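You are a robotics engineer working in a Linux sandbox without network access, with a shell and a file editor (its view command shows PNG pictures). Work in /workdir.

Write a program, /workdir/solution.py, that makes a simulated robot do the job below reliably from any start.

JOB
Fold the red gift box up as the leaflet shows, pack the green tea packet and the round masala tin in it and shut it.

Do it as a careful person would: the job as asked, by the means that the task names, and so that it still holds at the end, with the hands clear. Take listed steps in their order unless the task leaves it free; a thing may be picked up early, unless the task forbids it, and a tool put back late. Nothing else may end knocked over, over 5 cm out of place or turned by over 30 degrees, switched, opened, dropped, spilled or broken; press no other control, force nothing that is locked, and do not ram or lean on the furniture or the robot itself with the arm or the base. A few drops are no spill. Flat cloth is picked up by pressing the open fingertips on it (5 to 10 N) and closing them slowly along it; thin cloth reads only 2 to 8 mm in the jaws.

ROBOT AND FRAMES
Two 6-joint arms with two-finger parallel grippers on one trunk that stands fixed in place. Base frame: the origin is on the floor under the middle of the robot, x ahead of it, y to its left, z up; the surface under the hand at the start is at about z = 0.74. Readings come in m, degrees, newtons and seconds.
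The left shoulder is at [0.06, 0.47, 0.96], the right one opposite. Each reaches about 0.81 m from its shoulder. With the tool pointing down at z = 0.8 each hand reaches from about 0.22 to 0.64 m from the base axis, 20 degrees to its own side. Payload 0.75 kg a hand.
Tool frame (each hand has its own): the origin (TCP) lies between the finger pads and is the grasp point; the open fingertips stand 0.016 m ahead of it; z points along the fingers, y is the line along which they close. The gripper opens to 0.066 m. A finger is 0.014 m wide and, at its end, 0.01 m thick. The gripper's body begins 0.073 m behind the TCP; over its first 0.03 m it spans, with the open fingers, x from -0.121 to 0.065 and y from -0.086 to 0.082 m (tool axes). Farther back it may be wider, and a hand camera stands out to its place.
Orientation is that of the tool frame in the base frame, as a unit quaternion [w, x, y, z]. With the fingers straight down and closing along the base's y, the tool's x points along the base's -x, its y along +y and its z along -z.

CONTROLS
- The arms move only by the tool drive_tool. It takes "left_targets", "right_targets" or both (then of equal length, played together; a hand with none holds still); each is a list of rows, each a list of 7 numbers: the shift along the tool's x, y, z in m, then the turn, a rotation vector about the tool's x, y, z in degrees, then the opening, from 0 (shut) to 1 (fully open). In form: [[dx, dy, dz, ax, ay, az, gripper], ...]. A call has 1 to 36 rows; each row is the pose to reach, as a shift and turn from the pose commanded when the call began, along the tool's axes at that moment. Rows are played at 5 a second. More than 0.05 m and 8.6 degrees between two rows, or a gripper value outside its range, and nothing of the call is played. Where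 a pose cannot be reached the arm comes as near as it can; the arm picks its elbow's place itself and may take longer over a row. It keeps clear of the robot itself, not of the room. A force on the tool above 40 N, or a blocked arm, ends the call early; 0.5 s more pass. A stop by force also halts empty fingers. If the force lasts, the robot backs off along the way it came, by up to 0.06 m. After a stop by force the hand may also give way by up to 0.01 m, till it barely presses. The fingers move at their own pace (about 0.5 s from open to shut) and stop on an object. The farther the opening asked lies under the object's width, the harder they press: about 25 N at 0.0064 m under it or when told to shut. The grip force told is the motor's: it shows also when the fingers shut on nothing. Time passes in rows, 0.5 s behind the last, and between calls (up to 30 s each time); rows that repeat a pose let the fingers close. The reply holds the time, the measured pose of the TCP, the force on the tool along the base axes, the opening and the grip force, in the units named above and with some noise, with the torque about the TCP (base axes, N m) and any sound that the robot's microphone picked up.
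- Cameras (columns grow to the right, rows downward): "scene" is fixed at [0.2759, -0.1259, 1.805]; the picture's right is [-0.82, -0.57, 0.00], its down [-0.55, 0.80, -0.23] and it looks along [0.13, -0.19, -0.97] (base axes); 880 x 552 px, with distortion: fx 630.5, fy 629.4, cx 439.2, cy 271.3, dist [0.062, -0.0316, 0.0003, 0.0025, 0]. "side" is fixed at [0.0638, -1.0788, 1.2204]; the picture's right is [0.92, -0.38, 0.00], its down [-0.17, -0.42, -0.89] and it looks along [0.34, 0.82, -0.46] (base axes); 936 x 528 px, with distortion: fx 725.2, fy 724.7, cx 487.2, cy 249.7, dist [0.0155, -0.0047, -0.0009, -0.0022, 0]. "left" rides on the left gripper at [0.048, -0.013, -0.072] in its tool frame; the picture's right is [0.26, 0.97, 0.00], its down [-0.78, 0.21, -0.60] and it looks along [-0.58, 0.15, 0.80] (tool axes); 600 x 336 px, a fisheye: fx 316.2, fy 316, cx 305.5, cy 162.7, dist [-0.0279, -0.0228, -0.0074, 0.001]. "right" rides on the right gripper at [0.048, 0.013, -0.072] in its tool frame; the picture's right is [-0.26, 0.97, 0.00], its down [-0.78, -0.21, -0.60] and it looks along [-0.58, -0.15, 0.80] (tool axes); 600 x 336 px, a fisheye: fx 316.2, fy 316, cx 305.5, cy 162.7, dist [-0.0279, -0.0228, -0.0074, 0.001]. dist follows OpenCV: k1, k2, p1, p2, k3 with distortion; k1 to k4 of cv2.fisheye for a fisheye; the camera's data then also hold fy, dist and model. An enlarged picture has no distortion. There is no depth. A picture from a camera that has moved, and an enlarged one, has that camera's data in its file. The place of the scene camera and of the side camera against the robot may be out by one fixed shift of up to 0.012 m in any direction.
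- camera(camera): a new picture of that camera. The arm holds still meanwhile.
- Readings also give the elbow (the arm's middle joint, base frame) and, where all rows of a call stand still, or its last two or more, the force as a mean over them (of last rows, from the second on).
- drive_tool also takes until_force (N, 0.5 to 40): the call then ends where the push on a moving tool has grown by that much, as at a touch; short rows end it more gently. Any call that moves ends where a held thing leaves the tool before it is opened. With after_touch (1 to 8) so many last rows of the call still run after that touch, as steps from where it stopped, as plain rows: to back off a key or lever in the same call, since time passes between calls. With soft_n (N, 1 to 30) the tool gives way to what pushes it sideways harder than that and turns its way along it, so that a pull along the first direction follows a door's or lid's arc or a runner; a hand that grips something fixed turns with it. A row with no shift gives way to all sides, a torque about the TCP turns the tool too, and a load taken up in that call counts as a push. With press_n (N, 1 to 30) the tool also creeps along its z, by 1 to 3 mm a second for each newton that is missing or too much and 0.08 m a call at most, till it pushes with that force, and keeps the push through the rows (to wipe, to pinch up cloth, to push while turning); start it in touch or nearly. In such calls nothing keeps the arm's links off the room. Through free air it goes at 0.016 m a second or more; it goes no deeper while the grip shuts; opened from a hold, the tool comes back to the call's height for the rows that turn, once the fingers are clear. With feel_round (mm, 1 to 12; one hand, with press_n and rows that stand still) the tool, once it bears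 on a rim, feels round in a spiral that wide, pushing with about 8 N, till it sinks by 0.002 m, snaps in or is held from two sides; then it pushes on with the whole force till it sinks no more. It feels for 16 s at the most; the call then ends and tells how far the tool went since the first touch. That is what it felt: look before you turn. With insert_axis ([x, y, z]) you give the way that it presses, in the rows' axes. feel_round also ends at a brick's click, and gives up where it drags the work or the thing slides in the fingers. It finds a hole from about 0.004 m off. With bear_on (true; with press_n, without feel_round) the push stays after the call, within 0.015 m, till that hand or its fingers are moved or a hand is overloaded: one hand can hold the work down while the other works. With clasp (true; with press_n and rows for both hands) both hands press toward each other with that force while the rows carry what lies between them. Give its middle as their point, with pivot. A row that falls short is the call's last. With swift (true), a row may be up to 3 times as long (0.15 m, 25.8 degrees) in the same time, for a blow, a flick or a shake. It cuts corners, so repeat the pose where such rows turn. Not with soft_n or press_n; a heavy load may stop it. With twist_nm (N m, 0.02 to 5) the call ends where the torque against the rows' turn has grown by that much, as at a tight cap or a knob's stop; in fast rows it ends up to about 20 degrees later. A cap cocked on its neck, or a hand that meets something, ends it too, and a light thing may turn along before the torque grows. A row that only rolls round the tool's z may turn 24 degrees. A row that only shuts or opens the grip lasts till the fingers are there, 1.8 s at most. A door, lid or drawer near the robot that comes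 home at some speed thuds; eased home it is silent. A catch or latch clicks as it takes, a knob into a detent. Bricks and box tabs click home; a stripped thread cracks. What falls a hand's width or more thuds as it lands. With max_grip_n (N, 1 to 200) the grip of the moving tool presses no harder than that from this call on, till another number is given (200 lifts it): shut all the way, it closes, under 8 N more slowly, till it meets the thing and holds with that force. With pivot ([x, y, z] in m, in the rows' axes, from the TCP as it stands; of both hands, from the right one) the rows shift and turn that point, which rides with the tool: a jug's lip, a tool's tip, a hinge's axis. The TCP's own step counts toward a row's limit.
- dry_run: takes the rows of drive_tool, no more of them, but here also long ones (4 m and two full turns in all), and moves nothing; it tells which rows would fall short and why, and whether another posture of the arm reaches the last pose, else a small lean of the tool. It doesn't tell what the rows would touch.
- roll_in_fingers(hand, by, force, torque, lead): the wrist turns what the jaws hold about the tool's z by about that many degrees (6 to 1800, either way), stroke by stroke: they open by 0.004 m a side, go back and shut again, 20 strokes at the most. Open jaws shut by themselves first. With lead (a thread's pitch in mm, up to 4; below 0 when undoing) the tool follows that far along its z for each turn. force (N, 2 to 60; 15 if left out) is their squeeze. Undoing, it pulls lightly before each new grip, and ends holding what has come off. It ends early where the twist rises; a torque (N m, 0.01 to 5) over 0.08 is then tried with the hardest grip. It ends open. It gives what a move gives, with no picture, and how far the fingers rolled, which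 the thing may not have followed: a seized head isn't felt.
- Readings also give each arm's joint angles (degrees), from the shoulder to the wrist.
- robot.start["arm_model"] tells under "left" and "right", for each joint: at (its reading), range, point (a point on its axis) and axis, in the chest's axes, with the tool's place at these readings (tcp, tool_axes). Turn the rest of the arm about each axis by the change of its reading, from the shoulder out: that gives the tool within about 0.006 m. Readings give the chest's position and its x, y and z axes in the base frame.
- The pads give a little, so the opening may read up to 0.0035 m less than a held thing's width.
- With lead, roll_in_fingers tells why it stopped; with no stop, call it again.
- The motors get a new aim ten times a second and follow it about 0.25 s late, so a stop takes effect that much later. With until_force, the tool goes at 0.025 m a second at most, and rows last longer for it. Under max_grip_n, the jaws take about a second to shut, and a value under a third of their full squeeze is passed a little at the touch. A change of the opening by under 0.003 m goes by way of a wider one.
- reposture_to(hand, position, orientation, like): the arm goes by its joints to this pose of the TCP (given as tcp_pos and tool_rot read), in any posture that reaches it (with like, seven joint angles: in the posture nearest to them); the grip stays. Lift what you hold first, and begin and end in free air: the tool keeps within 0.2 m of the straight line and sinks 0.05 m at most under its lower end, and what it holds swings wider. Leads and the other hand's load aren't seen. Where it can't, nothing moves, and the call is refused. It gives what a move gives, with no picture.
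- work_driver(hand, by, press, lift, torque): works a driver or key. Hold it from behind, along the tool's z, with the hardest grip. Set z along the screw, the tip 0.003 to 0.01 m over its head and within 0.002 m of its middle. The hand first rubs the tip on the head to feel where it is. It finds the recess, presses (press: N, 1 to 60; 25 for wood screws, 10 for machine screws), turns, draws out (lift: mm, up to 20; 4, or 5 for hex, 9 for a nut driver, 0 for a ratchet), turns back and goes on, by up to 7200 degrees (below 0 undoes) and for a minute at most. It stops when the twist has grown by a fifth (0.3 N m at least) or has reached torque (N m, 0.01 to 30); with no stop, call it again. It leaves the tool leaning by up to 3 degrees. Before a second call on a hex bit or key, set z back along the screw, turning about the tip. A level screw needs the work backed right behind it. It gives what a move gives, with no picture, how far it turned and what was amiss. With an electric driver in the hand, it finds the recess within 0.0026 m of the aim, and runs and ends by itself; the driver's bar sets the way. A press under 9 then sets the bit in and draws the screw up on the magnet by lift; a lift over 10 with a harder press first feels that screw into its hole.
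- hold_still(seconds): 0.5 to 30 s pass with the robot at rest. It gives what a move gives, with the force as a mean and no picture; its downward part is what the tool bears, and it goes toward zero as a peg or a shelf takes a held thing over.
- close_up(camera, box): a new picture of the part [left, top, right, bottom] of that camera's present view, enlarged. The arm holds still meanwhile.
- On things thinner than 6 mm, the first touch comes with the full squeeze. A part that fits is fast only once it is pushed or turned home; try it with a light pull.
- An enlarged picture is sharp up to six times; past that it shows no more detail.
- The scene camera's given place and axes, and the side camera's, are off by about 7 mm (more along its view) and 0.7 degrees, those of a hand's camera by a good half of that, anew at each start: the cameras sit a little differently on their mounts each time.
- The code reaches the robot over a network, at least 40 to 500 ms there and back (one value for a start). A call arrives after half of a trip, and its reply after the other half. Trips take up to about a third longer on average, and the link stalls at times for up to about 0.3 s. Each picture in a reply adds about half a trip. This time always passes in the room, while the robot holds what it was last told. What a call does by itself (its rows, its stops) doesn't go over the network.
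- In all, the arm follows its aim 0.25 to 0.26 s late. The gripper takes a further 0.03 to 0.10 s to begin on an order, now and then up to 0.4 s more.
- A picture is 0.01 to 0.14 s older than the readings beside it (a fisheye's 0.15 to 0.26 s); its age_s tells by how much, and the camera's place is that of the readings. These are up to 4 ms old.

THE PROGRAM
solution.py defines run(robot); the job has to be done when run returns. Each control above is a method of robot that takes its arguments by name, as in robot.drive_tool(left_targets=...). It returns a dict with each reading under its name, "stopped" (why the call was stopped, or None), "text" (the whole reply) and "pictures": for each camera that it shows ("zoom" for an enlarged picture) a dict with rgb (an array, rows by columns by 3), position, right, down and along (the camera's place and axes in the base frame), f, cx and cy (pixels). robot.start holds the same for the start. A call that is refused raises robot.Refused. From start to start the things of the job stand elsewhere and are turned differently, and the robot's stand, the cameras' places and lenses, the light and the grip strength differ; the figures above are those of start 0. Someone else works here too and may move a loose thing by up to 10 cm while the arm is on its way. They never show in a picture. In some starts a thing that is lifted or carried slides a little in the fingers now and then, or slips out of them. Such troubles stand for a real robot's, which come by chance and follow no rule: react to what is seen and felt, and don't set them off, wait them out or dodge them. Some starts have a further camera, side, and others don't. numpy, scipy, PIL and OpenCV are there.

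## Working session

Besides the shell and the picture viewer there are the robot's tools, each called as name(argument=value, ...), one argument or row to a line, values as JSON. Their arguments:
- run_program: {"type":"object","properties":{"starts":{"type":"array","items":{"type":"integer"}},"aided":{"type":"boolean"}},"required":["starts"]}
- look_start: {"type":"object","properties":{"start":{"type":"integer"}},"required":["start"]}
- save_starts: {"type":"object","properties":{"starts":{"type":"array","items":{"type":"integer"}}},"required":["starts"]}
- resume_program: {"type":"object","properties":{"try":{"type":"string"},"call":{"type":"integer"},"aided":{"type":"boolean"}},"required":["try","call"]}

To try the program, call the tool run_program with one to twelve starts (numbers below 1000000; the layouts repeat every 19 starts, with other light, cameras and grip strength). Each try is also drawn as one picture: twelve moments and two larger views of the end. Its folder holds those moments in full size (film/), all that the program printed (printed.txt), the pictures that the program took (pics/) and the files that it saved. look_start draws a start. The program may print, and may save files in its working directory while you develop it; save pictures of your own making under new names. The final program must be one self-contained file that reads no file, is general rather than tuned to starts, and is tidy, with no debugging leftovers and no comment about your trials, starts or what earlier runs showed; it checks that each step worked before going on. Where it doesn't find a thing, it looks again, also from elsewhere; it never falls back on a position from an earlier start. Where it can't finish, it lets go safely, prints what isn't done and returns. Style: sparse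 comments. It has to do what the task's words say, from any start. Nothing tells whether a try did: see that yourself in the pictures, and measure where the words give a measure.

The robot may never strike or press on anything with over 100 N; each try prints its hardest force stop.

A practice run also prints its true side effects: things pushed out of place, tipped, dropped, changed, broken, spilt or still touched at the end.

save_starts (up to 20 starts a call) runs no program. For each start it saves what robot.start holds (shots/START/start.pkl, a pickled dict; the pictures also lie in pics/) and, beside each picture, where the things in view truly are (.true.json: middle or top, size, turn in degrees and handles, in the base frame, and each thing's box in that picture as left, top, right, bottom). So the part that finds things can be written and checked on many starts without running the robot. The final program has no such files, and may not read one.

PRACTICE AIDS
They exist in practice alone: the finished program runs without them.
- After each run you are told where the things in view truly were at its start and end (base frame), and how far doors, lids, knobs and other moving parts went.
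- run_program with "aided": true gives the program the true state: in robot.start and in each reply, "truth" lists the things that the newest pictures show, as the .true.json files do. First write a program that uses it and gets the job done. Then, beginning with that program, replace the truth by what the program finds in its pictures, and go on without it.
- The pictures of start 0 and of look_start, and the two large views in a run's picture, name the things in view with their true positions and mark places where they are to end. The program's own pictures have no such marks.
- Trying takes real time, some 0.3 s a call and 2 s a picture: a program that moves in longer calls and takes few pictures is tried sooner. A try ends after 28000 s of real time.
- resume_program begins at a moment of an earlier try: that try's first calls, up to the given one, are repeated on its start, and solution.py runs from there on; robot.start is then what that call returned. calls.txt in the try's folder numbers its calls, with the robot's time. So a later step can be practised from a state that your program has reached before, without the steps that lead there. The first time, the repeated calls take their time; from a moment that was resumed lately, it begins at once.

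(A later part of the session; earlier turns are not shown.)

run_program(
  starts=[19,20,21,22,23,25,26,29,30,32,34,36],
  aided=true,
)

```text
start 19: the program ran to its end; ended at 1276 s after 542 calls; force stops 0; side effects: none; picture: runs/082_start19/film.png
truly, at the start (base frame, m): red gift box middle [0.369, -0.361, 0.747], turned 130.0 degrees; green tea packet middle [0.541, -0.13, 0.754], turned 113.0 degrees; red gift box inside top [0.366, -0.363, 0.748], turned 130.0 degrees; round masala tin middle [0.395, -0.048, 0.754], turned 16.0 degrees; red gift box back wall middle [0.304, -0.416, 0.747], turned to -0.0 degrees (shut 90.0, open 0.0); grey work board middle [0.31, -0.402, 0.743], turned -135.0 degrees; red gift box lid middle [0.24, -0.47, 0.747], turned to -0.0 degrees (shut 90.0, open 0.0); red gift box left back ear middle [0.375, -0.497, 0.747], turned to 0.0 degrees (shut 90.0, open 0.0); red gift box right inner wall middle [0.255, -0.225, 0.747], turned to -0.0 degrees (shut 90.0, open 0.0); red gift box right back ear middle [0.236, -0.332, 0.747], turned to 0.0 degrees (shut 90.0, open 0.0); red gift box right front ear middle [0.364, -0.224, 0.747], turned to -0.0 degrees (shut 90.0, open 0.0); red gift box left outer wall middle [0.443, -0.449, 0.747], turned to -0.0 degrees (shut 90.0, open 0.0); red gift box left lid wing middle [0.303, -0.546, 0.747], turned to 0.0 degrees (shut 90.0, open 0.0); red gift box right wall top middle [0.275, -0.249, 0.747], turned to -0.0 degrees (shut 90.0, open 0.0); red gift box right lid wing middle [0.175, -0.395, 0.747], turned to 0.0 degrees (shut 90.0, open 0.0); red gift box right outer wall middle [0.295, -0.273, 0.747], turned to 0.0 degrees (shut 90.0, open 0.0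)
truly, at the end (base frame, m): red gift box middle [0.484, -0.172, 0.747], turned 107.0 degrees; green tea packet middle [0.243, -0.653, 0.754], turned -152.0 degrees; red gift box inside top [0.48, -0.173, 0.748], turned 107.0 degrees; round masala tin middle [0.139, -0.757, 0.754], turned 76.0 degrees; red gift box left lid wing middle [0.418, -0.296, 0.853], turned to 0.2 degrees (shut 90.0, open 0.0); grey work board middle [0.31, -0.401, 0.743], turned -135.0 degrees; red gift box tuck flap middle [0.36, -0.21, 0.926], turned to -0.0 degrees (shut 90.0, open 0.0); red gift box lid middle [0.389, -0.201, 0.851], turned to 0.4 degrees (shut 90.0, open 0.0); red gift box left inner wall middle [0.523, -0.298, 0.825], turned to 12.9 degrees (shut 90.0, open 0.0); leaflet middle [0.535, -0.663, 0.873], turned -130.0 degrees; red gift box left back ear middle [0.467, -0.267, 0.782], turned to 83.1 degrees (shut 90.0, open 0.0); red gift box left wall top middle [0.519, -0.287, 0.796], turned to 1.3 degrees (shut 90.0, open 0.0); red gift box left outer wall middle [0.514, -0.27, 0.771], turned to 54.6 degrees (shut 90.0, open 0.0); red gift box back wall middle [0.42, -0.192, 0.774], turned to 67.5 degrees (shut 90.0, open 0.0); red gift box right lid wing middle [0.36, -0.106, 0.853], turned to 0.9 degrees (shut 90.0, open 0.0); red gift box left front ear middle [0.549, -0.239, 0.781], turned to 89.2 degrees (shut 90.0, open 0.0)
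truly, parts that move: red gift box back wall turns from 90 (shut) to 0 (open) degrees: -0 at the start, -0.1 to 145.4 on the way, 67.5 at the end; red gift box lid turns from 90 (shut) to 0 (open) degrees: -0 at the start, -0 to 1.2 on the way, 0.4 at the end; red gift box left back ear turns from 90 (shut) to 0 (open) degrees: 0 at the start, -11.1 to 142.6 on the way, 83.1 at the end; red gift box right inner wall turns from 90 (shut) to 0 (open) degrees: -0 at the start, -0.1 to 45.7 on the way, 20.4 at the end; red gift box right back ear turns from 90 (shut) to 0 (open) degrees: 0 at the start, -25.9 to 141.8 on the way, 82.1 at the end; red gift box right front ear turns from 90 (shut) to 0 (open) degrees: -0 at the start, -24.9 to 152.3 on the way, 89.2 at the end; red gift box left outer wall turns from 90 (shut) to 0 (open) degrees: -0 at the start, -1.5 to 101.1 on the way, 54.6 at the end; red gift box left lid wing turns from 90 (shut) to 0 (open) degrees: 0 at the start, 0 to 0.4 on the way, 0.2 at the end
Stopped: the box can't be slid to a place where the hands reach it. Not done: the left side wall, the right side wall, packing the tin, making room for the tea, packing the tea, the left wing, the right wing, the tuck flap, shutting the lid.

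start 20: the program ran to its end; ended at 1048 s after 565 calls; force stops 0; side effects: none; picture: runs/082_start20/film.png
truly, at the start (base frame, m): red gift box middle [0.402, -0.178, 0.747], turned -112.0 degrees; green tea packet middle [0.342, 0.217, 0.754], turned -12.0 degrees; red gift box inside top [0.405, -0.179, 0.748], turned -112.0 degrees; round masala tin middle [0.544, 0.171, 0.754], turned 52.0 degrees; red gift box left front ear middle [0.364, -0.046, 0.747], turned to -0.0 degrees (shut 90.0, open 0.0); red gift box left inner wall middle [0.467, -0.013, 0.747], turned to -0.0 degrees (shut 90.0, open 0.0); red gift box front wall middle [0.323, -0.146, 0.747], turned to 0.0 degrees (shut 90.0, open 0.0); red gift box left wall top middle [0.456, -0.042, 0.747], turned to -0.0 degrees (shut 90.0, open 0.0); red gift box right front ear middle [0.284, -0.247, 0.747], turned to -0.0 degrees (shut 90.0, open 0.0); red gift box left outer wall middle [0.444, -0.071, 0.747], turned to 0.0 degrees (shut 90.0, open 0.0); red gift box right outer wall middle [0.359, -0.284, 0.747], turned to 0.0 degrees (shut 90.0, open 0.0); red gift box right wall top middle [0.348, -0.314, 0.747], turned to -0.0 degrees (shut 90.0, open 0.0); grey work board middle [0.454, -0.11, 0.743], turned -90.0 degrees; red gift box back wall middle [0.481, -0.209, 0.747], turned to -0.0 degrees (shut 90.0, open 0.0); red gift box right inner wall middle [0.336, -0.342, 0.747], turned to -0.0 degrees (shut 90.0, open 0.0); red gift box right back ear middle [0.439, -0.309, 0.747], turned to 0.0 degrees (shut 90.0, open 0.0)
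truly, at the end (base frame, m): red gift box middle [0.405, -0.139, 0.747], turned 92.0 degrees; green tea packet middle [0.342, 0.218, 0.754], turned -12.0 degrees; red gift box inside top [0.401, -0.139, 0.748], turned 92.0 degrees; round masala tin middle [0.544, 0.172, 0.754], turned 52.0 degrees; red gift box left lid wing middle [0.301, -0.243, 0.849], turned to 0.1 degrees (shut 90.0, open 0.0); red gift box left inner wall middle [0.41, -0.267, 0.828], turned to 2.9 degrees (shut 90.0, open 0.0); red gift box left wall top middle [0.41, -0.254, 0.8], turned to 1.5 degrees (shut 90.0, open 0.0); red gift box tuck flap middle [0.261, -0.145, 0.92], turned to -0.0 degrees (shut 90.0, open 0.0); red gift box left back ear middle [0.362, -0.227, 0.783], turned to 84.3 degrees (shut 90.0, open 0.0); red gift box left outer wall middle [0.409, -0.239, 0.772], turned to 60.8 degrees (shut 90.0, open 0.0); red gift box lid middle [0.298, -0.143, 0.848], turned to -0.0 degrees (shut 90.0, open 0.0); red gift box left front ear middle [0.451, -0.221, 0.782], turned to 89.1 degrees (shut 90.0, open 0.0); red gift box back wall middle [0.336, -0.142, 0.773], turned to 63.1 degrees (shut 90.0, open 0.0)
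truly, parts that move: red gift box left front ear turns from 90 (shut) to 0 (open) degrees: -0 at the start, -8.5 to 152.2 on the way, 89.1 at the end; red gift box left inner wall turns from 90 (shut) to 0 (open) degrees: -0 at the start, -33.7 to 46.5 on the way, 2.9 at the end; red gift box front wall turns from 90 (shut) to 0 (open) degrees: 0 at the start, -0.2 to 145 on the way, 68.6 at the end; red gift box left wall top turns from 90 (shut) to 0 (open) degrees: -0 at the start, -19.3 to 9.7 on the way, 1.5 at the end; red gift box right front ear turns from 90 (shut) to 0 (open) degrees: -0 at the start, -25.4 to 152 on the way, 87.7 at the end; red gift box left outer wall turns from 90 (shut) to 0 (open) degrees: 0 at the start, -2.3 to 115.4 on the way, 60.8 at the end; red gift box right outer wall turns from 90 (shut) to 0 (open) degrees: 0 at the start, -0.2 to 12.3 on the way, 1.1 at the end; red gift box right wall top turns from 90 (shut) to 0 (open) degrees: -0 at the start, -0 to 2.2 on the way, 1 at the end
Stopped: it didn't come out right. Not done: the left side wall, the right side wall, packing the tin, making room for the tea, packing the tea, the left wing, the right wing, the tuck flap, shutting the lid.

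start 21: the program ran to its end; ended at 1171 s after 612 calls; force stops 1, the hardest at 40 N; side effects: none; picture: runs/082_start21/film.png
truly, at the start (base frame, m): red gift box middle [0.325, -0.111, 0.747], turned -90.0 degrees; green tea packet middle [0.382, 0.158, 0.754], turned 99.0 degrees; red gift box inside top [0.329, -0.111, 0.748], turned -90.0 degrees; round masala tin middle [0.373, 0.263, 0.754], turned -116.0 degrees; red gift box left inner wall middle [0.325, 0.066, 0.747], turned to -0.0 degrees (shut 90.0, open 0.0); red gift box left wall top middle [0.325, 0.035, 0.747], turned to -0.0 degrees (shut 90.0, open 0.0); red gift box left outer wall middle [0.325, 0.004, 0.747], turned to 0.0 degrees (shut 90.0, open 0.0); red gift box left back ear middle [0.408, -0.003, 0.747], turned to 0.0 degrees (shut 90.0, open 0.0); red gift box front wall middle [0.241, -0.112, 0.747], turned to 0.0 degrees (shut 90.0, open 0.0); red gift box left front ear middle [0.242, -0.003, 0.747], turned to -0.0 degrees (shut 90.0, open 0.0); red gift box right front ear middle [0.243, -0.22, 0.747], turned to -0.0 degrees (shut 90.0, open 0.0); red gift box left lid wing middle [0.496, -0.011, 0.747], turned to 0.0 degrees (shut 90.0, open 0.0); red gift box right outer wall middle [0.326, -0.226, 0.747], turned to 0.0 degrees (shut 90.0, open 0.0); grey work board middle [0.398, -0.111, 0.743], turned -90.0 degrees; red gift box back wall middle [0.411, -0.111, 0.747], turned to -0.0 degrees (shut 90.0, open 0.0); red gift box right wall top middle [0.326, -0.257, 0.747], turned to -0.0 degrees (shut 90.0, open 0.0)
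truly, at the end (base frame, m): red gift box middle [0.395, -0.136, 0.747], turned 76.0 degrees; green tea packet middle [0.382, 0.158, 0.754], turned 99.0 degrees; red gift box inside top [0.391, -0.135, 0.748], turned 76.0 degrees; round masala tin middle [0.373, 0.263, 0.754], turned -116.0 degrees; red gift box left inner wall middle [0.362, -0.268, 0.823], turned to -6.9 degrees (shut 90.0, open 0.0); red gift box left lid wing middle [0.267, -0.207, 0.849], turned to 0.1 degrees (shut 90.0, open 0.0); red gift box left wall top middle [0.366, -0.25, 0.799], turned to 0.2 degrees (shut 90.0, open 0.0); red gift box left outer wall middle [0.37, -0.234, 0.772], turned to 58.8 degrees (shut 90.0, open 0.0); red gift box left back ear middle [0.329, -0.209, 0.782], turned to 83.2 degrees (shut 90.0, open 0.0); red gift box left front ear middle [0.416, -0.228, 0.782], turned to 88.8 degrees (shut 90.0, open 0.0); red gift box tuck flap middle [0.256, -0.102, 0.92], turned to -0.0 degrees (shut 90.0, open 0.0); red gift box lid middle [0.291, -0.11, 0.848], turned to -0.7 degrees (shut 90.0, open 0.0); red gift box back wall middle [0.328, -0.12, 0.773], turned to 63.8 degrees (shut 90.0, open 0.0); red gift box front wall middle [0.459, -0.152, 0.774], turned to 68.3 degrees (shut 90.0, open 0.0)
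truly, parts that move: red gift box left inner wall turns from 90 (shut) to 0 (open) degrees: -0 at the start, -36.9 to 46.5 on the way, -6.9 at the end; red gift box left wall top turns from 90 (shut) to 0 (open) degrees: -0 at the start, -14.4 to 9.7 on the way, 0.2 at the end; red gift box left outer wall turns from 90 (shut) to 0 (open) degrees: 0 at the start, -0.7 to 116.6 on the way, 58.8 at the end; red gift box left back ear turns from 90 (shut) to 0 (open) degrees: 0 at the start, -10.5 to 142.1 on the way, 83.2 at the end; red gift box front wall turns from 90 (shut) to 0 (open) degrees: 0 at the start, 0 to 145.3 on the way, 68.3 at the end; red gift box left front ear turns from 90 (shut) to 0 (open) degrees: -0 at the start, -10 to 152 on the way, 88.8 at the end; red gift box right front ear turns from 90 (shut) to 0 (open) degrees: -0 at the start, -25.3 to 151 on the way, 87.3 at the end; red gift box left lid wing turns from 90 (shut) to 0 (open) degrees: 0 at the start, 0 to 0.2 on the way, 0.1 at the end
Stopped: a hand was stopped. Not done: the left side wall, the right side wall, packing the tin, making room for the tea, packing the tea, the left wing, the right wing, the tuck flap, shutting the lid.

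start 22: the program ran to its end; ended at 1086 s after 551 calls; force stops 0; side effects: none; picture: runs/082_start22/film.png
truly, at the start (base frame, m): red gift box middle [0.384, -0.132, 0.747], turned -90.0 degrees; green tea packet middle [0.422, 0.133, 0.754], turned -43.0 degrees; red gift box inside top [0.388, -0.132, 0.748], turned -90.0 degrees; round masala tin middle [0.309, 0.208, 0.754], turned 61.0 degrees; red gift box right outer wall middle [0.384, -0.247, 0.747], turned to 0.0 degrees (shut 90.0, open 0.0); red gift box right wall top middle [0.384, -0.278, 0.747], turned to -0.0 degrees (shut 90.0, open 0.0); red gift box right front ear middle [0.301, -0.24, 0.747], turned to -0.0 degrees (shut 90.0, open 0.0); red gift box left inner wall middle [0.384, 0.045, 0.747], turned to -0.0 degrees (shut 90.0, open 0.0); red gift box front wall middle [0.299, -0.132, 0.747], turned to 0.0 degrees (shut 90.0, open 0.0); red gift box right back ear middle [0.467, -0.24, 0.747], turned to 0.0 degrees (shut 90.0, open 0.0); red gift box left wall top middle [0.384, 0.014, 0.747], turned to -0.0 degrees (shut 90.0, open 0.0); red gift box right inner wall middle [0.384, -0.309, 0.747], turned to -0.0 degrees (shut 90.0, open 0.0); grey work board middle [0.457, -0.132, 0.743], turned -90.0 degrees; red gift box back wall middle [0.469, -0.132, 0.747], turned to -0.0 degrees (shut 90.0, open 0.0); red gift box left outer wall middle [0.384, -0.017, 0.747], turned to 0.0 degrees (shut 90.0, open 0.0); red gift box left front ear middle [0.301, -0.024, 0.747], turned to -0.0 degrees (shut 90.0, open 0.0)
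truly, at the end (base frame, m): red gift box middle [0.442, -0.113, 0.747], turned 116.0 degrees; green tea packet middle [0.423, 0.14, 0.754], turned -39.0 degrees; red gift box inside top [0.439, -0.115, 0.748], turned 116.0 degrees; round masala tin middle [0.309, 0.208, 0.754], turned 61.0 degrees; red gift box left lid wing middle [0.394, -0.246, 0.852], turned to 0.1 degrees (shut 90.0, open 0.0); red gift box tuck flap middle [0.323, -0.17, 0.925], turned to -0.0 degrees (shut 90.0, open 0.0); red gift box lid middle [0.352, -0.157, 0.851], turned to 0.0 degrees (shut 90.0, open 0.0); red gift box left inner wall middle [0.498, -0.228, 0.828], turned to 3.0 degrees (shut 90.0, open 0.0); red gift box left back ear middle [0.44, -0.21, 0.782], turned to 84.1 degrees (shut 90.0, open 0.0); red gift box left wall top middle [0.492, -0.217, 0.8], turned to 1.8 degrees (shut 90.0, open 0.0); red gift box left outer wall middle [0.486, -0.203, 0.773], turned to 61.0 degrees (shut 90.0, open 0.0); red gift box back wall middle [0.381, -0.142, 0.774], turned to 66.8 degrees (shut 90.0, open 0.0); red gift box right lid wing middle [0.308, -0.068, 0.852], turned to 0.5 degrees (shut 90.0, open 0.0); red gift box left front ear middle [0.516, -0.171, 0.781], turned to 88.9 degrees (shut 90.0, open 0.0)
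truly, parts that move: red gift box right outer wall turns from 90 (shut) to 0 (open) degrees: 0 at the start, -0.1 to 9.5 on the way, 2.2 at the end; red gift box right wall top turns from 90 (shut) to 0 (open) degrees: -0 at the start, -0 to 1.3 on the way, 0.9 at the end; red gift box right front ear turns from 90 (shut) to 0 (open) degrees: -0 at the start, -26.4 to 151.5 on the way, 88.7 at the end; red gift box left inner wall turns from 90 (shut) to 0 (open) degrees: -0 at the start, -21.8 to 47.1 on the way, 3 at the end; red gift box front wall turns from 90 (shut) to 0 (open) degrees: 0 at the start, -0.4 to 145.4 on the way, 70.9 at the end; red gift box right back ear turns from 90 (shut) to 0 (open) degrees: 0 at the start, -26.6 to 144.7 on the way, 83.6 at the end; red gift box left wall top turns from 90 (shut) to 0 (open) degrees: -0 at the start, -26.1 to 9.9 on the way, 1.8 at the end; red gift box right inner wall turns from 90 (shut) to 0 (open) degrees: -0 at the start, -0 to 48 on the way, 21.4 at the end
Stopped: it didn't come out right. Not done: the left side wall, the right side wall, packing the tin, making room for the tea, packing the tea, the left wing, the right wing, the tuck flap, shutting the lid.

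start 23: the program ran to its end; ended at 1170 s after 610 calls; force stops 0; side effects: none; picture: runs/082_start23/film.png
truly, at the start (base frame, m): red gift box middle [0.424, -0.071, 0.747], turned -139.0 degrees; green tea packet middle [0.298, 0.289, 0.754], turned -87.0 degrees; red gift box inside top [0.426, -0.074, 0.748], turned -139.0 degrees; round masala tin middle [0.539, 0.296, 0.754], turned 106.0 degrees; red gift box front wall middle [0.369, -0.007, 0.747], turned to 0.0 degrees (shut 90.0, open 0.0); red gift box right front ear middle [0.287, -0.078, 0.747], turned to -0.0 degrees (shut 90.0, open 0.0); red gift box right outer wall middle [0.336, -0.146, 0.747], turned to 0.0 degrees (shut 90.0, open 0.0); red gift box right wall top middle [0.312, -0.166, 0.747], turned to -0.0 degrees (shut 90.0, open 0.0); grey work board middle [0.453, -0.003, 0.743], turned -91.0 degrees; red gift box right inner wall middle [0.289, -0.186, 0.747], turned to -0.0 degrees (shut 90.0, open 0.0); red gift box back wall middle [0.479, -0.136, 0.747], turned to -0.0 degrees (shut 90.0, open 0.0); red gift box right back ear middle [0.396, -0.205, 0.747], turned to 0.0 degrees (shut 90.0, open 0.0); red gift box left front ear middle [0.452, 0.063, 0.747], turned to -0.0 degrees (shut 90.0, open 0.0); red gift box left outer wall middle [0.511, 0.004, 0.747], turned to 0.0 degrees (shut 90.0, open 0.0); red gift box left wall top middle [0.535, 0.024, 0.747], turned to -0.0 degrees (shut 90.0, open 0.0); red gift box left back ear middle [0.56, -0.064, 0.747], turned to 0.0 degrees (shut 90.0, open 0.0)
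truly, at the end (base frame, m): red gift box middle [0.431, -0.138, 0.747], turned 108.0 degrees; green tea packet middle [0.298, 0.289, 0.754], turned -87.0 degrees; red gift box inside top [0.428, -0.14, 0.748], turned 108.0 degrees; round masala tin middle [0.539, 0.296, 0.754], turned 106.0 degrees; red gift box left lid wing middle [0.368, -0.263, 0.853], turned to 0.1 degrees (shut 90.0, open 0.0); red gift box tuck flap middle [0.309, -0.178, 0.926], turned to 0.0 degrees (shut 90.0, open 0.0); red gift box left inner wall middle [0.472, -0.264, 0.825], turned to 13.1 degrees (shut 90.0, open 0.0); red gift box lid middle [0.338, -0.169, 0.852], turned to -0.0 degrees (shut 90.0, open 0.0); red gift box left wall top middle [0.469, -0.252, 0.797], turned to -2.7 degrees (shut 90.0, open 0.0); red gift box left back ear middle [0.417, -0.233, 0.782], turned to 84.9 degrees (shut 90.0, open 0.0); red gift box left outer wall middle [0.463, -0.235, 0.771], turned to 56.5 degrees (shut 90.0, open 0.0); red gift box back wall middle [0.368, -0.159, 0.774], turned to 68.0 degrees (shut 90.0, open 0.0); red gift box left front ear middle [0.499, -0.205, 0.782], turned to 88.7 degrees (shut 90.0, open 0.0); red gift box right lid wing middle [0.307, -0.075, 0.853], turned to 0.5 degrees (shut 90.0, open 0.0)
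truly, parts that move: red gift box front wall turns from 90 (shut) to 0 (open) degrees: 0 at the start, 0 to 145 on the way, 68.3 at the end; red gift box right front ear turns from 90 (shut) to 0 (open) degrees: -0 at the start, -24.1 to 151.8 on the way, 88.8 at the end; red gift box right outer wall turns from 90 (shut) to 0 (open) degrees: 0 at the start, -0.1 to 10 on the way, 1.9 at the end; red gift box right wall top turns from 90 (shut) to 0 (open) degrees: -0 at the start, -0 to 1.6 on the way, 0.6 at the end; red gift box right inner wall turns from 90 (shut) to 0 (open) degrees: -0 at the start, -0.3 to 48.1 on the way, 20.9 at the end; red gift box back wall turns from 90 (shut) to 0 (open) degrees: -0 at the start, -0.3 to 145.9 on the way, 68 at the end; red gift box right back ear turns from 90 (shut) to 0 (open) degrees: 0 at the start, -27.3 to 143.8 on the way, 82.8 at the end; red gift box left front ear turns from 90 (shut) to 0 (open) degrees: -0 at the start, -10.9 to 152.1 on the way, 88.7 at the end
Stopped: it didn't come out right. Not done: the left side wall, the right side wall, packing the tin, making room for the tea, packing the tea, the left wing, the right wing, the tuck flap, shutting the lid.

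start 25: the program ran to its end; ended at 1153 s after 554 calls; force stops 0; side effects: none; picture: runs/082_start25/film.png
truly, at the start (base frame, m): red gift box middle [0.413, -0.12, 0.747], turned 21.0 degrees; green tea packet middle [0.438, 0.198, 0.754], turned -87.0 degrees; red gift box inside top [0.411, -0.117, 0.748], turned 21.0 degrees; round masala tin middle [0.31, 0.322, 0.754], turned 73.0 degrees; red gift box left back ear middle [0.282, -0.08, 0.747], turned to 0.0 degrees (shut 90.0, open 0.0); red gift box left outer wall middle [0.305, -0.161, 0.747], turned to 0.0 degrees (shut 90.0, open 0.0); red gift box left wall top middle [0.276, -0.172, 0.747], turned to -0.0 degrees (shut 90.0, open 0.0); red gift box back wall middle [0.383, -0.041, 0.747], turned to -0.0 degrees (shut 90.0, open 0.0); grey work board middle [0.409, -0.08, 0.743], turned -90.0 degrees; red gift box left inner wall middle [0.247, -0.182, 0.747], turned to -0.0 degrees (shut 90.0, open 0.0); red gift box left front ear middle [0.341, -0.236, 0.747], turned to -0.0 degrees (shut 90.0, open 0.0); red gift box left lid wing middle [0.26, 0.005, 0.747], turned to 0.0 degrees (shut 90.0, open 0.0); red gift box front wall middle [0.442, -0.2, 0.747], turned to 0.0 degrees (shut 90.0, open 0.0); red gift box lid middle [0.354, 0.038, 0.747], turned to -0.0 degrees (shut 90.0, open 0.0); red gift box tuck flap middle [0.325, 0.113, 0.747], turned to -0.0 degrees (shut 90.0, open 0.0); red gift box right back ear middle [0.485, -0.004, 0.747], turned to 0.0 degrees (shut 90.0, open 0.0)
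truly, at the end (base frame, m): red gift box middle [0.375, -0.135, 0.747], turned 70.0 degrees; green tea packet middle [0.438, 0.198, 0.754], turned -87.0 degrees; red gift box inside top [0.371, -0.133, 0.748], turned 70.0 degrees; round masala tin middle [0.31, 0.322, 0.754], turned 73.0 degrees; red gift box left inner wall middle [0.329, -0.259, 0.825], turned to -5.8 degrees (shut 90.0, open 0.0); red gift box left wall top middle [0.335, -0.241, 0.801], turned to -4.1 degrees (shut 90.0, open 0.0); red gift box left lid wing middle [0.241, -0.191, 0.85], turned to 0.4 degrees (shut 90.0, open 0.0); red gift box left outer wall middle [0.34, -0.228, 0.773], turned to 62.5 degrees (shut 90.0, open 0.0); red gift box left front ear middle [0.385, -0.227, 0.781], turned to 89.3 degrees (shut 90.0, open 0.0); red gift box left back ear middle [0.302, -0.199, 0.782], turned to 84.3 degrees (shut 90.0, open 0.0); red gift box tuck flap middle [0.242, -0.085, 0.921], turned to -0.0 degrees (shut 90.0, open 0.0); red gift box lid middle [0.276, -0.098, 0.848], turned to -0.5 degrees (shut 90.0, open 0.0); red gift box front wall middle [0.436, -0.157, 0.774], turned to 71.2 degrees (shut 90.0, open 0.0); red gift box back wall middle [0.31, -0.111, 0.773], turned to 64.2 degrees (shut 90.0, open 0.0)
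truly, parts that move: red gift box left back ear turns from 90 (shut) to 0 (open) degrees: 0 at the start, -11.2 to 143.3 on the way, 84.3 at the end; red gift box left outer wall turns from 90 (shut) to 0 (open) degrees: 0 at the start, -0.1 to 115.6 on the way, 62.5 at the end; red gift box left wall top turns from 90 (shut) to 0 (open) degrees: -0 at the start, -15 to 10.7 on the way, -4.1 at the end; red gift box back wall turns from 90 (shut) to 0 (open) degrees: -0 at the start, -0.2 to 145.3 on the way, 64.2 at the end; red gift box left inner wall turns from 90 (shut) to 0 (open) degrees: -0 at the start, -30.1 to 45.8 on the way, -5.8 at the end; red gift box left front ear turns from 90 (shut) to 0 (open) degrees: -0 at the start, -26.7 to 152 on the way, 89.3 at the end; red gift box left lid wing turns from 90 (shut) to 0 (open) degrees: 0 at the start, 0 to 0.7 on the way, 0.4 at the end; red gift box front wall turns from 90 (shut) to 0 (open) degrees: 0 at the start, -0.5 to 145.7 on the way, 71.2 at the end
Stopped: it didn't come out right. Not done: the left side wall, the right side wall, packing the tin, making room for the tea, packing the tea, the left wing, the right wing, the tuck flap, shutting the lid.

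start 26: the program ran to its end; ended at 1304 s after 635 calls; force stops 0; side effects: none; picture: runs/082_start26/film.png
truly, at the start (base frame, m): red gift box middle [0.388, -0.01, 0.747], turned -141.0 degrees; green tea packet middle [0.297, 0.306, 0.754], turned -74.0 degrees; red gift box inside top [0.391, -0.013, 0.748], turned -141.0 degrees; round masala tin middle [0.416, 0.219, 0.754], turned 25.0 degrees; red gift box right outer wall middle [0.299, -0.082, 0.747], turned to 0.0 degrees (shut 90.0, open 0.0); grey work board middle [0.407, -0.082, 0.743], turned -90.0 degrees; red gift box right back ear middle [0.356, -0.143, 0.747], turned to 0.0 degrees (shut 90.0, open 0.0); red gift box right wall top middle [0.274, -0.102, 0.747], turned to -0.0 degrees (shut 90.0, open 0.0); red gift box back wall middle [0.441, -0.076, 0.747], turned to -0.0 degrees (shut 90.0, open 0.0); red gift box right front ear middle [0.252, -0.013, 0.747], turned to -0.0 degrees (shut 90.0, open 0.0); red gift box right inner wall middle [0.25, -0.121, 0.747], turned to -0.0 degrees (shut 90.0, open 0.0); red gift box front wall middle [0.335, 0.056, 0.747], turned to 0.0 degrees (shut 90.0, open 0.0); red gift box right lid wing middle [0.418, -0.205, 0.747], turned to 0.0 degrees (shut 90.0, open 0.0); red gift box lid middle [0.494, -0.141, 0.747], turned to -0.0 degrees (shut 90.0, open 0.0); red gift box left outer wall middle [0.477, 0.062, 0.747], turned to 0.0 degrees (shut 90.0, open 0.0); red gift box left back ear middle [0.524, -0.007, 0.747], turned to 0.0 degrees (shut 90.0, open 0.0)
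truly, at the end (base frame, m): red gift box middle [0.414, -0.136, 0.747], turned 98.0 degrees; green tea packet middle [0.3, 0.306, 0.754], turned -74.0 degrees; red gift box inside top [0.41, -0.136, 0.748], turned 98.0 degrees; round masala tin middle [0.419, 0.219, 0.754], turned 25.0 degrees; red gift box left lid wing middle [0.322, -0.249, 0.85], turned to 0.1 degrees (shut 90.0, open 0.0); red gift box left inner wall middle [0.432, -0.261, 0.829], turned to 3.1 degrees (shut 90.0, open 0.0); red gift box tuck flap middle [0.273, -0.156, 0.92], turned to 0.0 degrees (shut 90.0, open 0.0); red gift box left wall top middle [0.43, -0.249, 0.801], turned to 0.6 degrees (shut 90.0, open 0.0); red gift box left back ear middle [0.38, -0.228, 0.782], turned to 83.4 degrees (shut 90.0, open 0.0); red gift box lid middle [0.309, -0.151, 0.848], turned to -0.7 degrees (shut 90.0, open 0.0); red gift box left outer wall middle [0.428, -0.234, 0.773], turned to 62.3 degrees (shut 90.0, open 0.0); red gift box left front ear middle [0.468, -0.213, 0.781], turned to 88.8 degrees (shut 90.0, open 0.0); red gift box back wall middle [0.346, -0.145, 0.773], turned to 63.8 degrees (shut 90.0, open 0.0); red gift box right lid wing middle [0.293, -0.053, 0.849], turned to -1.1 degrees (shut 90.0, open 0.0)
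truly, parts that move: red gift box right outer wall turns from 90 (shut) to 0 (open) degrees: 0 at the start, -0.2 to 12.3 on the way, 2.4 at the end; red gift box right back ear turns from 90 (shut) to 0 (open) degrees: 0 at the start, -26.2 to 142.7 on the way, 82.1 at the end; red gift box right wall top turns from 90 (shut) to 0 (open) degrees: -0 at the start, -0 to 3.4 on the way, 0.8 at the end; red gift box back wall turns from 90 (shut) to 0 (open) degrees: -0 at the start, -0.5 to 145.5 on the way, 63.8 at the end; red gift box right front ear turns from 90 (shut) to 0 (open) degrees: -0 at the start, -26.5 to 152.4 on the way, 89.3 at the end; red gift box right inner wall turns from 90 (shut) to 0 (open) degrees: -0 at the start, -0.2 to 46.1 on the way, 20.2 at the end; red gift box front wall turns from 90 (shut) to 0 (open) degrees: 0 at the start, 0 to 145.4 on the way, 69.3 at the end; red gift box right lid wing turns from 90 (shut) to 0 (open) degrees: 0 at the start, -1.3 to 0.7 on the way, -1.1 at the end
Stopped: it didn't come out right. Not done: the left side wall, the right side wall, packing the tin, making room for the tea, packing the tea, the left wing, the right wing, the tuck flap, shutting the lid.

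start 29: the program ran to its end; ended at 720 s after 407 calls; force stops 0; side effects: none; picture: runs/082_start29/film.png
truly, at the start (base frame, m): red gift box middle [0.303, -0.187, 0.747], turned -158.0 degrees; green tea packet middle [0.579, 0.129, 0.754], turned 48.0 degrees; red gift box inside top [0.305, -0.191, 0.748], turned -158.0 degrees; round masala tin middle [0.47, 0.064, 0.754], turned -68.0 degrees; red gift box back wall middle [0.335, -0.266, 0.747], turned to -0.0 degrees (shut 90.0, open 0.0); grey work board middle [0.371, -0.204, 0.743], turned -135.0 degrees; red gift box lid middle [0.367, -0.344, 0.747], turned to -0.0 degrees (shut 90.0, open 0.0); red gift box left back ear middle [0.435, -0.224, 0.747], turned to 0.0 degrees (shut 90.0, open 0.0); red gift box right back ear middle [0.234, -0.305, 0.747], turned to 0.0 degrees (shut 90.0, open 0.0); red gift box left outer wall middle [0.41, -0.144, 0.747], turned to 0.0 degrees (shut 90.0, open 0.0); red gift box right outer wall middle [0.197, -0.23, 0.747], turned to 0.0 degrees (shut 90.0, open 0.0); red gift box left lid wing middle [0.459, -0.308, 0.747], turned to 0.0 degrees (shut 90.0, open 0.0); red gift box right lid wing middle [0.275, -0.383, 0.747], turned to 0.0 degrees (shut 90.0, open 0.0); red gift box front wall middle [0.272, -0.109, 0.747], turned to 0.0 degrees (shut 90.0, open 0.0); red gift box left wall top middle [0.439, -0.133, 0.747], turned to -0.0 degrees (shut 90.0, open 0.0); red gift box right wall top middle [0.168, -0.242, 0.747], turned to -0.0 degrees (shut 90.0, open 0.0)
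truly, at the end (base frame, m): red gift box middle [0.27, -0.22, 0.747], turned -163.0 degrees; green tea packet middle [0.579, 0.129, 0.754], turned 48.0 degrees; red gift box inside top [0.271, -0.223, 0.748], turned -163.0 degrees; round masala tin middle [0.451, 0.112, 0.754], turned -68.0 degrees; red gift box tuck flap middle [0.342, -0.458, 0.747], turned to 0.0 degrees (shut 90.0, open 0.0); red gift box lid middle [0.319, -0.381, 0.747], turned to 0.0 degrees (shut 90.0, open 0.0); red gift box right lid wing middle [0.225, -0.412, 0.747], turned to 0.0 degrees (shut 90.0, open 0.0); red gift box left lid wing middle [0.414, -0.354, 0.747], turned to 0.0 degrees (shut 90.0, open 0.0); red gift box back wall middle [0.295, -0.301, 0.747], turned to -0.0 degrees (shut 90.0, open 0.0); red gift box right back ear middle [0.191, -0.331, 0.747], turned to 0.0 degrees (shut 90.0, open 0.0); yellow napkin middle [0.343, -0.681, 0.754]; red gift box left back ear middle [0.398, -0.268, 0.747], turned to 0.0 degrees (shut 90.0, open 0.0); red gift box right outer wall middle [0.16, -0.253, 0.747], turned to -0.0 degrees (shut 90.0, open 0.0); grey work board middle [0.371, -0.205, 0.743], turned -135.0 degrees; leaflet middle [0.639, -0.426, 0.873], turned -134.0 degrees; red gift box left outer wall middle [0.38, -0.186, 0.747], turned to 0.0 degrees (shut 90.0, open 0.0)
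truly, parts that move: red gift box back wall turns from 90 (shut) to 0 (open) degrees: -0 at the start, -0.2 to -0 on the way, -0 at the end; red gift box lid turns from 90 (shut) to 0 (open) degrees: -0 at the start, -0 to 0.1 on the way, 0 at the end; red gift box left back ear turns from 90 (shut) to 0 (open) degrees: 0 at the start, 0 to 0 on the way, 0 at the end; red gift box right back ear turns from 90 (shut) to 0 (open) degrees: 0 at the start, 0 to 0 on the way, 0 at the end; red gift box left outer wall turns from 90 (shut) to 0 (open) degrees: 0 at the start, -0.1 to 0.1 on the way, 0 at the end; red gift box right outer wall turns from 90 (shut) to 0 (open) degrees: 0 at the start, 0 to 0 on the way, -0 at the end; red gift box left lid wing turns from 90 (shut) to 0 (open) degrees: 0 at the start, 0 to 0 on the way, 0 at the end; red gift box right lid wing turns from 90 (shut) to 0 (open) degrees: 0 at the start, 0 to 0.1 on the way, 0 at the end
Stopped: a hand fell short of its aim. Not done: lifting an ear, the front wall, the back wall, creasing a side, a back ear, a front ear, the left side wall, the right side wall, packing the tin, making room for the tea, packing the tea, the left wing, the right wing, the tuck flap, shutting the lid.

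start 30: the program ran to its end; ended at 1082 s after 556 calls; force stops 1, the hardest at 40 N; side effects: none; picture: runs/082_start30/film.png
truly, at the start (base frame, m): red gift box middle [0.348, -0.203, 0.747], turned -70.0 degrees; green tea packet middle [0.442, 0.135, 0.754], turned 155.0 degrees; red gift box inside top [0.352, -0.201, 0.748], turned -70.0 degrees; round masala tin middle [0.287, 0.202, 0.754], turned -25.0 degrees; red gift box back wall middle [0.428, -0.174, 0.747], turned to -0.0 degrees (shut 90.0, open 0.0); grey work board middle [0.406, -0.134, 0.743], turned -90.0 degrees; red gift box front wall middle [0.268, -0.231, 0.747], turned to 0.0 degrees (shut 90.0, open 0.0); red gift box left outer wall middle [0.309, -0.094, 0.747], turned to 0.0 degrees (shut 90.0, open 0.0); red gift box right outer wall middle [0.387, -0.311, 0.747], turned to 0.0 degrees (shut 90.0, open 0.0); red gift box left back ear middle [0.39, -0.073, 0.747], turned to 0.0 degrees (shut 90.0, open 0.0); red gift box right back ear middle [0.463, -0.276, 0.747], turned to 0.0 degrees (shut 90.0, open 0.0); red gift box left wall top middle [0.298, -0.065, 0.747], turned to -0.0 degrees (shut 90.0, open 0.0); red gift box lid middle [0.507, -0.146, 0.747], turned to -0.0 degrees (shut 90.0, open 0.0); red gift box left front ear middle [0.233, -0.129, 0.747], turned to -0.0 degrees (shut 90.0, open 0.0); red gift box right wall top middle [0.397, -0.34, 0.747], turned to -0.0 degrees (shut 90.0, open 0.0); red gift box right front ear middle [0.306, -0.333, 0.747], turned to -0.0 degrees (shut 90.0, open 0.0)
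truly, at the end (base frame, m): red gift box middle [0.413, -0.111, 0.747], turned 90.0 degrees; green tea packet middle [0.462, 0.13, 0.754], turned 154.0 degrees; red gift box inside top [0.409, -0.111, 0.748], turned 90.0 degrees; round masala tin middle [0.308, 0.201, 0.754], turned -27.0 degrees; red gift box left lid wing middle [0.312, -0.211, 0.852], turned to 0.1 degrees (shut 90.0, open 0.0); red gift box left inner wall middle [0.414, -0.24, 0.828], turned to -2.1 degrees (shut 90.0, open 0.0); red gift box left wall top middle [0.414, -0.226, 0.8], turned to 1.5 degrees (shut 90.0, open 0.0); red gift box left back ear middle [0.369, -0.198, 0.782], turned to 83.2 degrees (shut 90.0, open 0.0); red gift box tuck flap middle [0.278, -0.113, 0.924], turned to -0.0 degrees (shut 90.0, open 0.0); red gift box left outer wall middle [0.414, -0.211, 0.773], turned to 62.0 degrees (shut 90.0, open 0.0); red gift box lid middle [0.311, -0.112, 0.85], turned to -0.3 degrees (shut 90.0, open 0.0); red gift box left front ear middle [0.456, -0.195, 0.781], turned to 89.6 degrees (shut 90.0, open 0.0); red gift box back wall middle [0.346, -0.112, 0.774], turned to 66.2 degrees (shut 90.0, open 0.0)
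truly, parts that move: red gift box back wall turns from 90 (shut) to 0 (open) degrees: -0 at the start, -0.2 to 145.2 on the way, 66.2 at the end; red gift box front wall turns from 90 (shut) to 0 (open) degrees: 0 at the start, -0.4 to 145.6 on the way, 70.5 at the end; red gift box left outer wall turns from 90 (shut) to 0 (open) degrees: 0 at the start, -0.2 to 115.7 on the way, 62 at the end; red gift box right outer wall turns from 90 (shut) to 0 (open) degrees: 0 at the start, -0.1 to 11.5 on the way, 2.4 at the end; red gift box left back ear turns from 90 (shut) to 0 (open) degrees: 0 at the start, -10.9 to 141.1 on the way, 83.2 at the end; red gift box right back ear turns from 90 (shut) to 0 (open) degrees: 0 at the start, -25.2 to 142.9 on the way, 83.1 at the end; red gift box left wall top turns from 90 (shut) to 0 (open) degrees: -0 at the start, -26.3 to 10 on the way, 1.5 at the end; red gift box lid turns from 90 (shut) to 0 (open) degrees: -0 at the start, -0.3 to 1.1 on the way, -0.3 at the end
Stopped: a hand was stopped. Not done: the left side wall, the right side wall, packing the tin, making room for the tea, packing the tea, the left wing, the right wing, the tuck flap, shutting the lid.

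start 32: the program ran to its end; ended at 1251 s after 611 calls; force stops 1, the hardest at 43 N; side effects: none; picture: runs/082_start32/film.png
truly, at the start (base frame, m): red gift box middle [0.417, -0.319, 0.747], turned 160.0 degrees; green tea packet middle [0.522, -0.112, 0.754], turned 139.0 degrees; red gift box inside top [0.416, -0.323, 0.748], turned 160.0 degrees; round masala tin middle [0.407, -0.056, 0.754], turned 90.0 degrees; red gift box right front ear middle [0.345, -0.203, 0.747], turned to -0.0 degrees (shut 90.0, open 0.0); red gift box right inner wall middle [0.251, -0.258, 0.747], turned to -0.0 degrees (shut 90.0, open 0.0); red gift box right wall top middle [0.28, -0.268, 0.747], turned to -0.0 degrees (shut 90.0, open 0.0); red gift box right outer wall middle [0.309, -0.279, 0.747], turned to 0.0 degrees (shut 90.0, open 0.0); red gift box right lid wing middle [0.265, -0.445, 0.747], turned to 0.0 degrees (shut 90.0, open 0.0); red gift box right back ear middle [0.287, -0.36, 0.747], turned to 0.0 degrees (shut 90.0, open 0.0); grey work board middle [0.284, -0.427, 0.743], turned -135.0 degrees; red gift box front wall middle [0.447, -0.24, 0.747], turned to 0.0 degrees (shut 90.0, open 0.0); red gift box back wall middle [0.387, -0.399, 0.747], turned to -0.0 degrees (shut 90.0, open 0.0); red gift box lid middle [0.358, -0.478, 0.747], turned to -0.0 degrees (shut 90.0, open 0.0); red gift box tuck flap middle [0.33, -0.553, 0.747], turned to -0.0 degrees (shut 90.0, open 0.0); red gift box left lid wing middle [0.451, -0.514, 0.747], turned to 0.0 degrees (shut 90.0, open 0.0)
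truly, at the end (base frame, m): red gift box middle [0.417, -0.15, 0.747], turned 117.0 degrees; green tea packet middle [0.113, -0.782, 0.754], turned -180.0 degrees; red gift box inside top [0.414, -0.151, 0.748], turned 117.0 degrees; round masala tin middle [0.26, -0.634, 0.754], turned -30.0 degrees; red gift box left lid wing middle [0.376, -0.282, 0.854], turned to 0.5 degrees (shut 90.0, open 0.0); grey work board middle [0.285, -0.426, 0.743], turned -135.0 degrees; red gift box tuck flap middle [0.306, -0.206, 0.928], turned to -0.0 degrees (shut 90.0, open 0.0); red gift box lid middle [0.332, -0.193, 0.853], turned to -0.0 degrees (shut 90.0, open 0.0); red gift box left inner wall middle [0.478, -0.269, 0.824], turned to 21.4 degrees (shut 90.0, open 0.0); red gift box left back ear middle [0.418, -0.246, 0.781], turned to 83.1 degrees (shut 90.0, open 0.0); red gift box left wall top middle [0.472, -0.258, 0.796], turned to -6.1 degrees (shut 90.0, open 0.0); leaflet middle [0.566, -0.618, 0.873], turned -137.0 degrees; red gift box left outer wall middle [0.464, -0.241, 0.771], turned to 53.9 degrees (shut 90.0, open 0.0); red gift box back wall middle [0.358, -0.18, 0.774], turned to 69.2 degrees (shut 90.0, open 0.0); red gift box right lid wing middle [0.286, -0.105, 0.854], turned to 0.6 degrees (shut 90.0, open 0.0); red gift box left front ear middle [0.493, -0.206, 0.781], turned to 88.1 degrees (shut 90.0, open 0.0)
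truly, parts that move: red gift box right front ear turns from 90 (shut) to 0 (open) degrees: -0 at the start, -27.6 to 151.9 on the way, 88.5 at the end; red gift box right inner wall turns from 90 (shut) to 0 (open) degrees: -0 at the start, -0 to 47.5 on the way, 21.1 at the end; red gift box right wall top turns from 90 (shut) to 0 (open) degrees: -0 at the start, -0 to 1.4 on the way, 0.8 at the end; red gift box right outer wall turns from 90 (shut) to 0 (open) degrees: 0 at the start, -0.1 to 7.3 on the way, 0 at the end; red gift box right lid wing turns from 90 (shut) to 0 (open) degrees: 0 at the start, 0 to 0.9 on the way, 0.6 at the end; red gift box right back ear turns from 90 (shut) to 0 (open) degrees: 0 at the start, -26.9 to 142.2 on the way, 82.4 at the end; red gift box front wall turns from 90 (shut) to 0 (open) degrees: 0 at the start, -3.7 to 145.1 on the way, 70.5 at the end; red gift box back wall turns from 90 (shut) to 0 (open) degrees: -0 at the start, -0.7 to 145.8 on the way, 69.2 at the end
Stopped: the box can't be slid to a place where the hands reach it. Not done: the left side wall, the right side wall, packing the tin, making room for the tea, packing the tea, the left wing, the right wing, the tuck flap, shutting the lid.

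start 34: the program ran to its end; ended at 1162 s after 627 calls; force stops 1, the hardest at 44 N; side effects: none; picture: runs/082_start34/film.png
truly, at the start (base frame, m): red gift box middle [0.458, -0.163, 0.747], turned 153.0 degrees; green tea packet middle [0.392, 0.211, 0.754], turned 59.0 degrees; red gift box inside top [0.456, -0.166, 0.748], turned 153.0 degrees; round masala tin middle [0.31, 0.088, 0.754], turned 177.0 degrees; red gift box right back ear middle [0.323, -0.187, 0.747], turned to 0.0 degrees (shut 90.0, open 0.0); red gift box right wall top middle [0.328, -0.096, 0.747], turned to -0.0 degrees (shut 90.0, open 0.0); red gift box right outer wall middle [0.355, -0.11, 0.747], turned to 0.0 degrees (shut 90.0, open 0.0); red gift box right inner wall middle [0.3, -0.081, 0.747], turned to -0.0 degrees (shut 90.0, open 0.0); red gift box right lid wing middle [0.291, -0.269, 0.747], turned to 0.0 degrees (shut 90.0, open 0.0); red gift box right front ear middle [0.4, -0.039, 0.747], turned to -0.0 degrees (shut 90.0, open 0.0); red gift box back wall middle [0.418, -0.238, 0.747], turned to -0.0 degrees (shut 90.0, open 0.0); grey work board middle [0.453, -0.165, 0.743], turned -89.0 degrees; red gift box lid middle [0.38, -0.313, 0.747], turned to -0.0 degrees (shut 90.0, open 0.0); red gift box front wall middle [0.496, -0.088, 0.747], turned to 0.0 degrees (shut 90.0, open 0.0); red gift box tuck flap middle [0.343, -0.384, 0.747], turned to -0.0 degrees (shut 90.0, open 0.0); red gift box left back ear middle [0.515, -0.287, 0.747], turned to 0.0 degrees (shut 90.0, open 0.0)
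truly, at the end (base frame, m): red gift box middle [0.42, -0.101, 0.747], turned 101.0 degrees; green tea packet middle [0.392, 0.211, 0.754], turned 59.0 degrees; red gift box inside top [0.416, -0.102, 0.748], turned 101.0 degrees; round masala tin middle [0.31, 0.088, 0.754], turned 176.0 degrees; red gift box left lid wing middle [0.335, -0.219, 0.85], turned to 0.2 degrees (shut 90.0, open 0.0); red gift box left inner wall middle [0.446, -0.228, 0.827], turned to 16.6 degrees (shut 90.0, open 0.0); red gift box tuck flap middle [0.281, -0.129, 0.92], turned to -0.0 degrees (shut 90.0, open 0.0); red gift box left wall top middle [0.443, -0.215, 0.799], turned to -10.2 degrees (shut 90.0, open 0.0); red gift box left back ear middle [0.392, -0.195, 0.782], turned to 82.9 degrees (shut 90.0, open 0.0); red gift box lid middle [0.316, -0.122, 0.848], turned to 0.0 degrees (shut 90.0, open 0.0); red gift box left outer wall middle [0.44, -0.199, 0.772], turned to 59.4 degrees (shut 90.0, open 0.0); red gift box left front ear middle [0.479, -0.175, 0.781], turned to 88.5 degrees (shut 90.0, open 0.0); red gift box back wall middle [0.353, -0.114, 0.773], turned to 63.5 degrees (shut 90.0, open 0.0); red gift box right inner wall middle [0.386, 0.071, 0.758], turned to 21.8 degrees (shut 90.0, open 0.0); grey work board middle [0.453, -0.165, 0.743], turned -89.0 degrees
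truly, parts that move: red gift box right back ear turns from 90 (shut) to 0 (open) degrees: 0 at the start, -27.5 to 141.1 on the way, 81.4 at the end; red gift box right wall top turns from 90 (shut) to 0 (open) degrees: -0 at the start, -0 to 1.8 on the way, 1.3 at the end; red gift box right outer wall turns from 90 (shut) to 0 (open) degrees: 0 at the start, -0.1 to 9 on the way, 0 at the end; red gift box right inner wall turns from 90 (shut) to 0 (open) degrees: -0 at the start, -0 to 46.4 on the way, 21.8 at the end; red gift box right lid wing turns from 90 (shut) to 0 (open) degrees: 0 at the start, 0 to 0.7 on the way, 0.4 at the end; red gift box right front ear turns from 90 (shut) to 0 (open) degrees: -0 at the start, -26.3 to 152.4 on the way, 88.5 at the end; red gift box back wall turns from 90 (shut) to 0 (open) degrees: -0 at the start, -0.3 to 145.9 on the way, 63.5 at the end; red gift box lid turns from 90 (shut) to 0 (open) degrees: -0 at the start, -0 to 0.3 on the way, 0 at the end
Stopped: a hand was stopped. Not done: the left side wall, the right side wall, packing the tin, making room for the tea, packing the tea, the left wing, the right wing, the tuck flap, shutting the lid.

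start 36: the program ran to its end; ended at 1128 s after 572 calls; force stops 1, the hardest at 46 N; side effects: none; picture: runs/082_start36/film.png
truly, at the start (base frame, m): red gift box middle [0.391, -0.117, 0.747], turned -96.0 degrees; green tea packet middle [0.513, 0.208, 0.754], turned 26.0 degrees; red gift box inside top [0.395, -0.117, 0.748], turned -96.0 degrees; round masala tin middle [0.313, 0.237, 0.754], turned -161.0 degrees; red gift box front wall middle [0.307, -0.107, 0.747], turned to 0.0 degrees (shut 90.0, open 0.0); red gift box left front ear middle [0.32, 0.0, 0.747], turned to -0.0 degrees (shut 90.0, open 0.0); red gift box right front ear middle [0.296, -0.215, 0.747], turned to -0.0 degrees (shut 90.0, open 0.0); red gift box left outer wall middle [0.404, -0.003, 0.747], turned to 0.0 degrees (shut 90.0, open 0.0); red gift box right outer wall middle [0.378, -0.231, 0.747], turned to 0.0 degrees (shut 90.0, open 0.0); red gift box back wall middle [0.476, -0.126, 0.747], turned to -0.0 degrees (shut 90.0, open 0.0); grey work board middle [0.457, -0.032, 0.743], turned -90.0 degrees; red gift box left wall top middle [0.408, 0.029, 0.747], turned to -0.0 degrees (shut 90.0, open 0.0); red gift box right wall top middle [0.375, -0.262, 0.747], turned to -0.0 degrees (shut 90.0, open 0.0); red gift box left inner wall middle [0.411, 0.059, 0.747], turned to -0.0 degrees (shut 90.0, open 0.0); red gift box left back ear middle [0.486, -0.019, 0.747], turned to 0.0 degrees (shut 90.0, open 0.0); red gift box right back ear middle [0.462, -0.234, 0.747], turned to 0.0 degrees (shut 90.0, open 0.0)
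truly, at the end (base frame, m): red gift box middle [0.399, -0.075, 0.747], turned 87.0 degrees; green tea packet middle [0.513, 0.208, 0.754], turned 26.0 degrees; red gift box inside top [0.395, -0.075, 0.748], turned 87.0 degrees; round masala tin middle [0.313, 0.237, 0.754], turned -161.0 degrees; red gift box left lid wing middle [0.295, -0.17, 0.853], turned to 0.1 degrees (shut 90.0, open 0.0); red gift box left inner wall middle [0.393, -0.216, 0.777], turned to -84.4 degrees (shut 90.0, open 0.0); red gift box left wall top middle [0.394, -0.195, 0.797], turned to -20.0 degrees (shut 90.0, open 0.0); red gift box left back ear middle [0.351, -0.16, 0.782], turned to 82.7 degrees (shut 90.0, open 0.0); red gift box left outer wall middle [0.394, -0.177, 0.771], turned to 56.1 degrees (shut 90.0, open 0.0); red gift box left front ear middle [0.437, -0.161, 0.781], turned to 88.7 degrees (shut 90.0, open 0.0); red gift box tuck flap middle [0.269, -0.069, 0.926], turned to -0.0 degrees (shut 90.0, open 0.0); red gift box right inner wall middle [0.407, 0.099, 0.763], turned to 20.9 degrees (shut 90.0, open 0.0); red gift box right lid wing middle [0.304, 0.029, 0.853], turned to 0.1 degrees (shut 90.0, open 0.0); red gift box lid middle [0.3, -0.071, 0.851], turned to -0.4 degrees (shut 90.0, open 0.0)
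truly, parts that move: red gift box front wall turns from 90 (shut) to 0 (open) degrees: 0 at the start, -0.2 to 145.3 on the way, 71.6 at the end; red gift box left front ear turns from 90 (shut) to 0 (open) degrees: -0 at the start, -10.7 to 151.8 on the way, 88.7 at the end; red gift box right front ear turns from 90 (shut) to 0 (open) degrees: -0 at the start, -25.8 to 152.6 on the way, 88.5 at the end; red gift box left outer wall turns from 90 (shut) to 0 (open) degrees: 0 at the start, -0.1 to 100.9 on the way, 56.1 at the end; red gift box right outer wall turns from 90 (shut) to 0 (open) degrees: 0 at the start, -0.1 to 9.5 on the way, 3.3 at the end; red gift box back wall turns from 90 (shut) to 0 (open) degrees: -0 at the start, -0.2 to 145.5 on the way, 67.6 at the end; red gift box left wall top turns from 90 (shut) to 0 (open) degrees: -0 at the start, -37.4 to 9.5 on the way, -20 at the end; red gift box right wall top turns from 90 (shut) to 0 (open) degrees: -0 at the start, -0 to 1.3 on the way, 1.1 at the end
Stopped: a hand was stopped. Not done: the left side wall, the right side wall, packing the tin, making room for the tea, packing the tea, the left wing, the right wing, the tuck flap, shutting the lid.
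```

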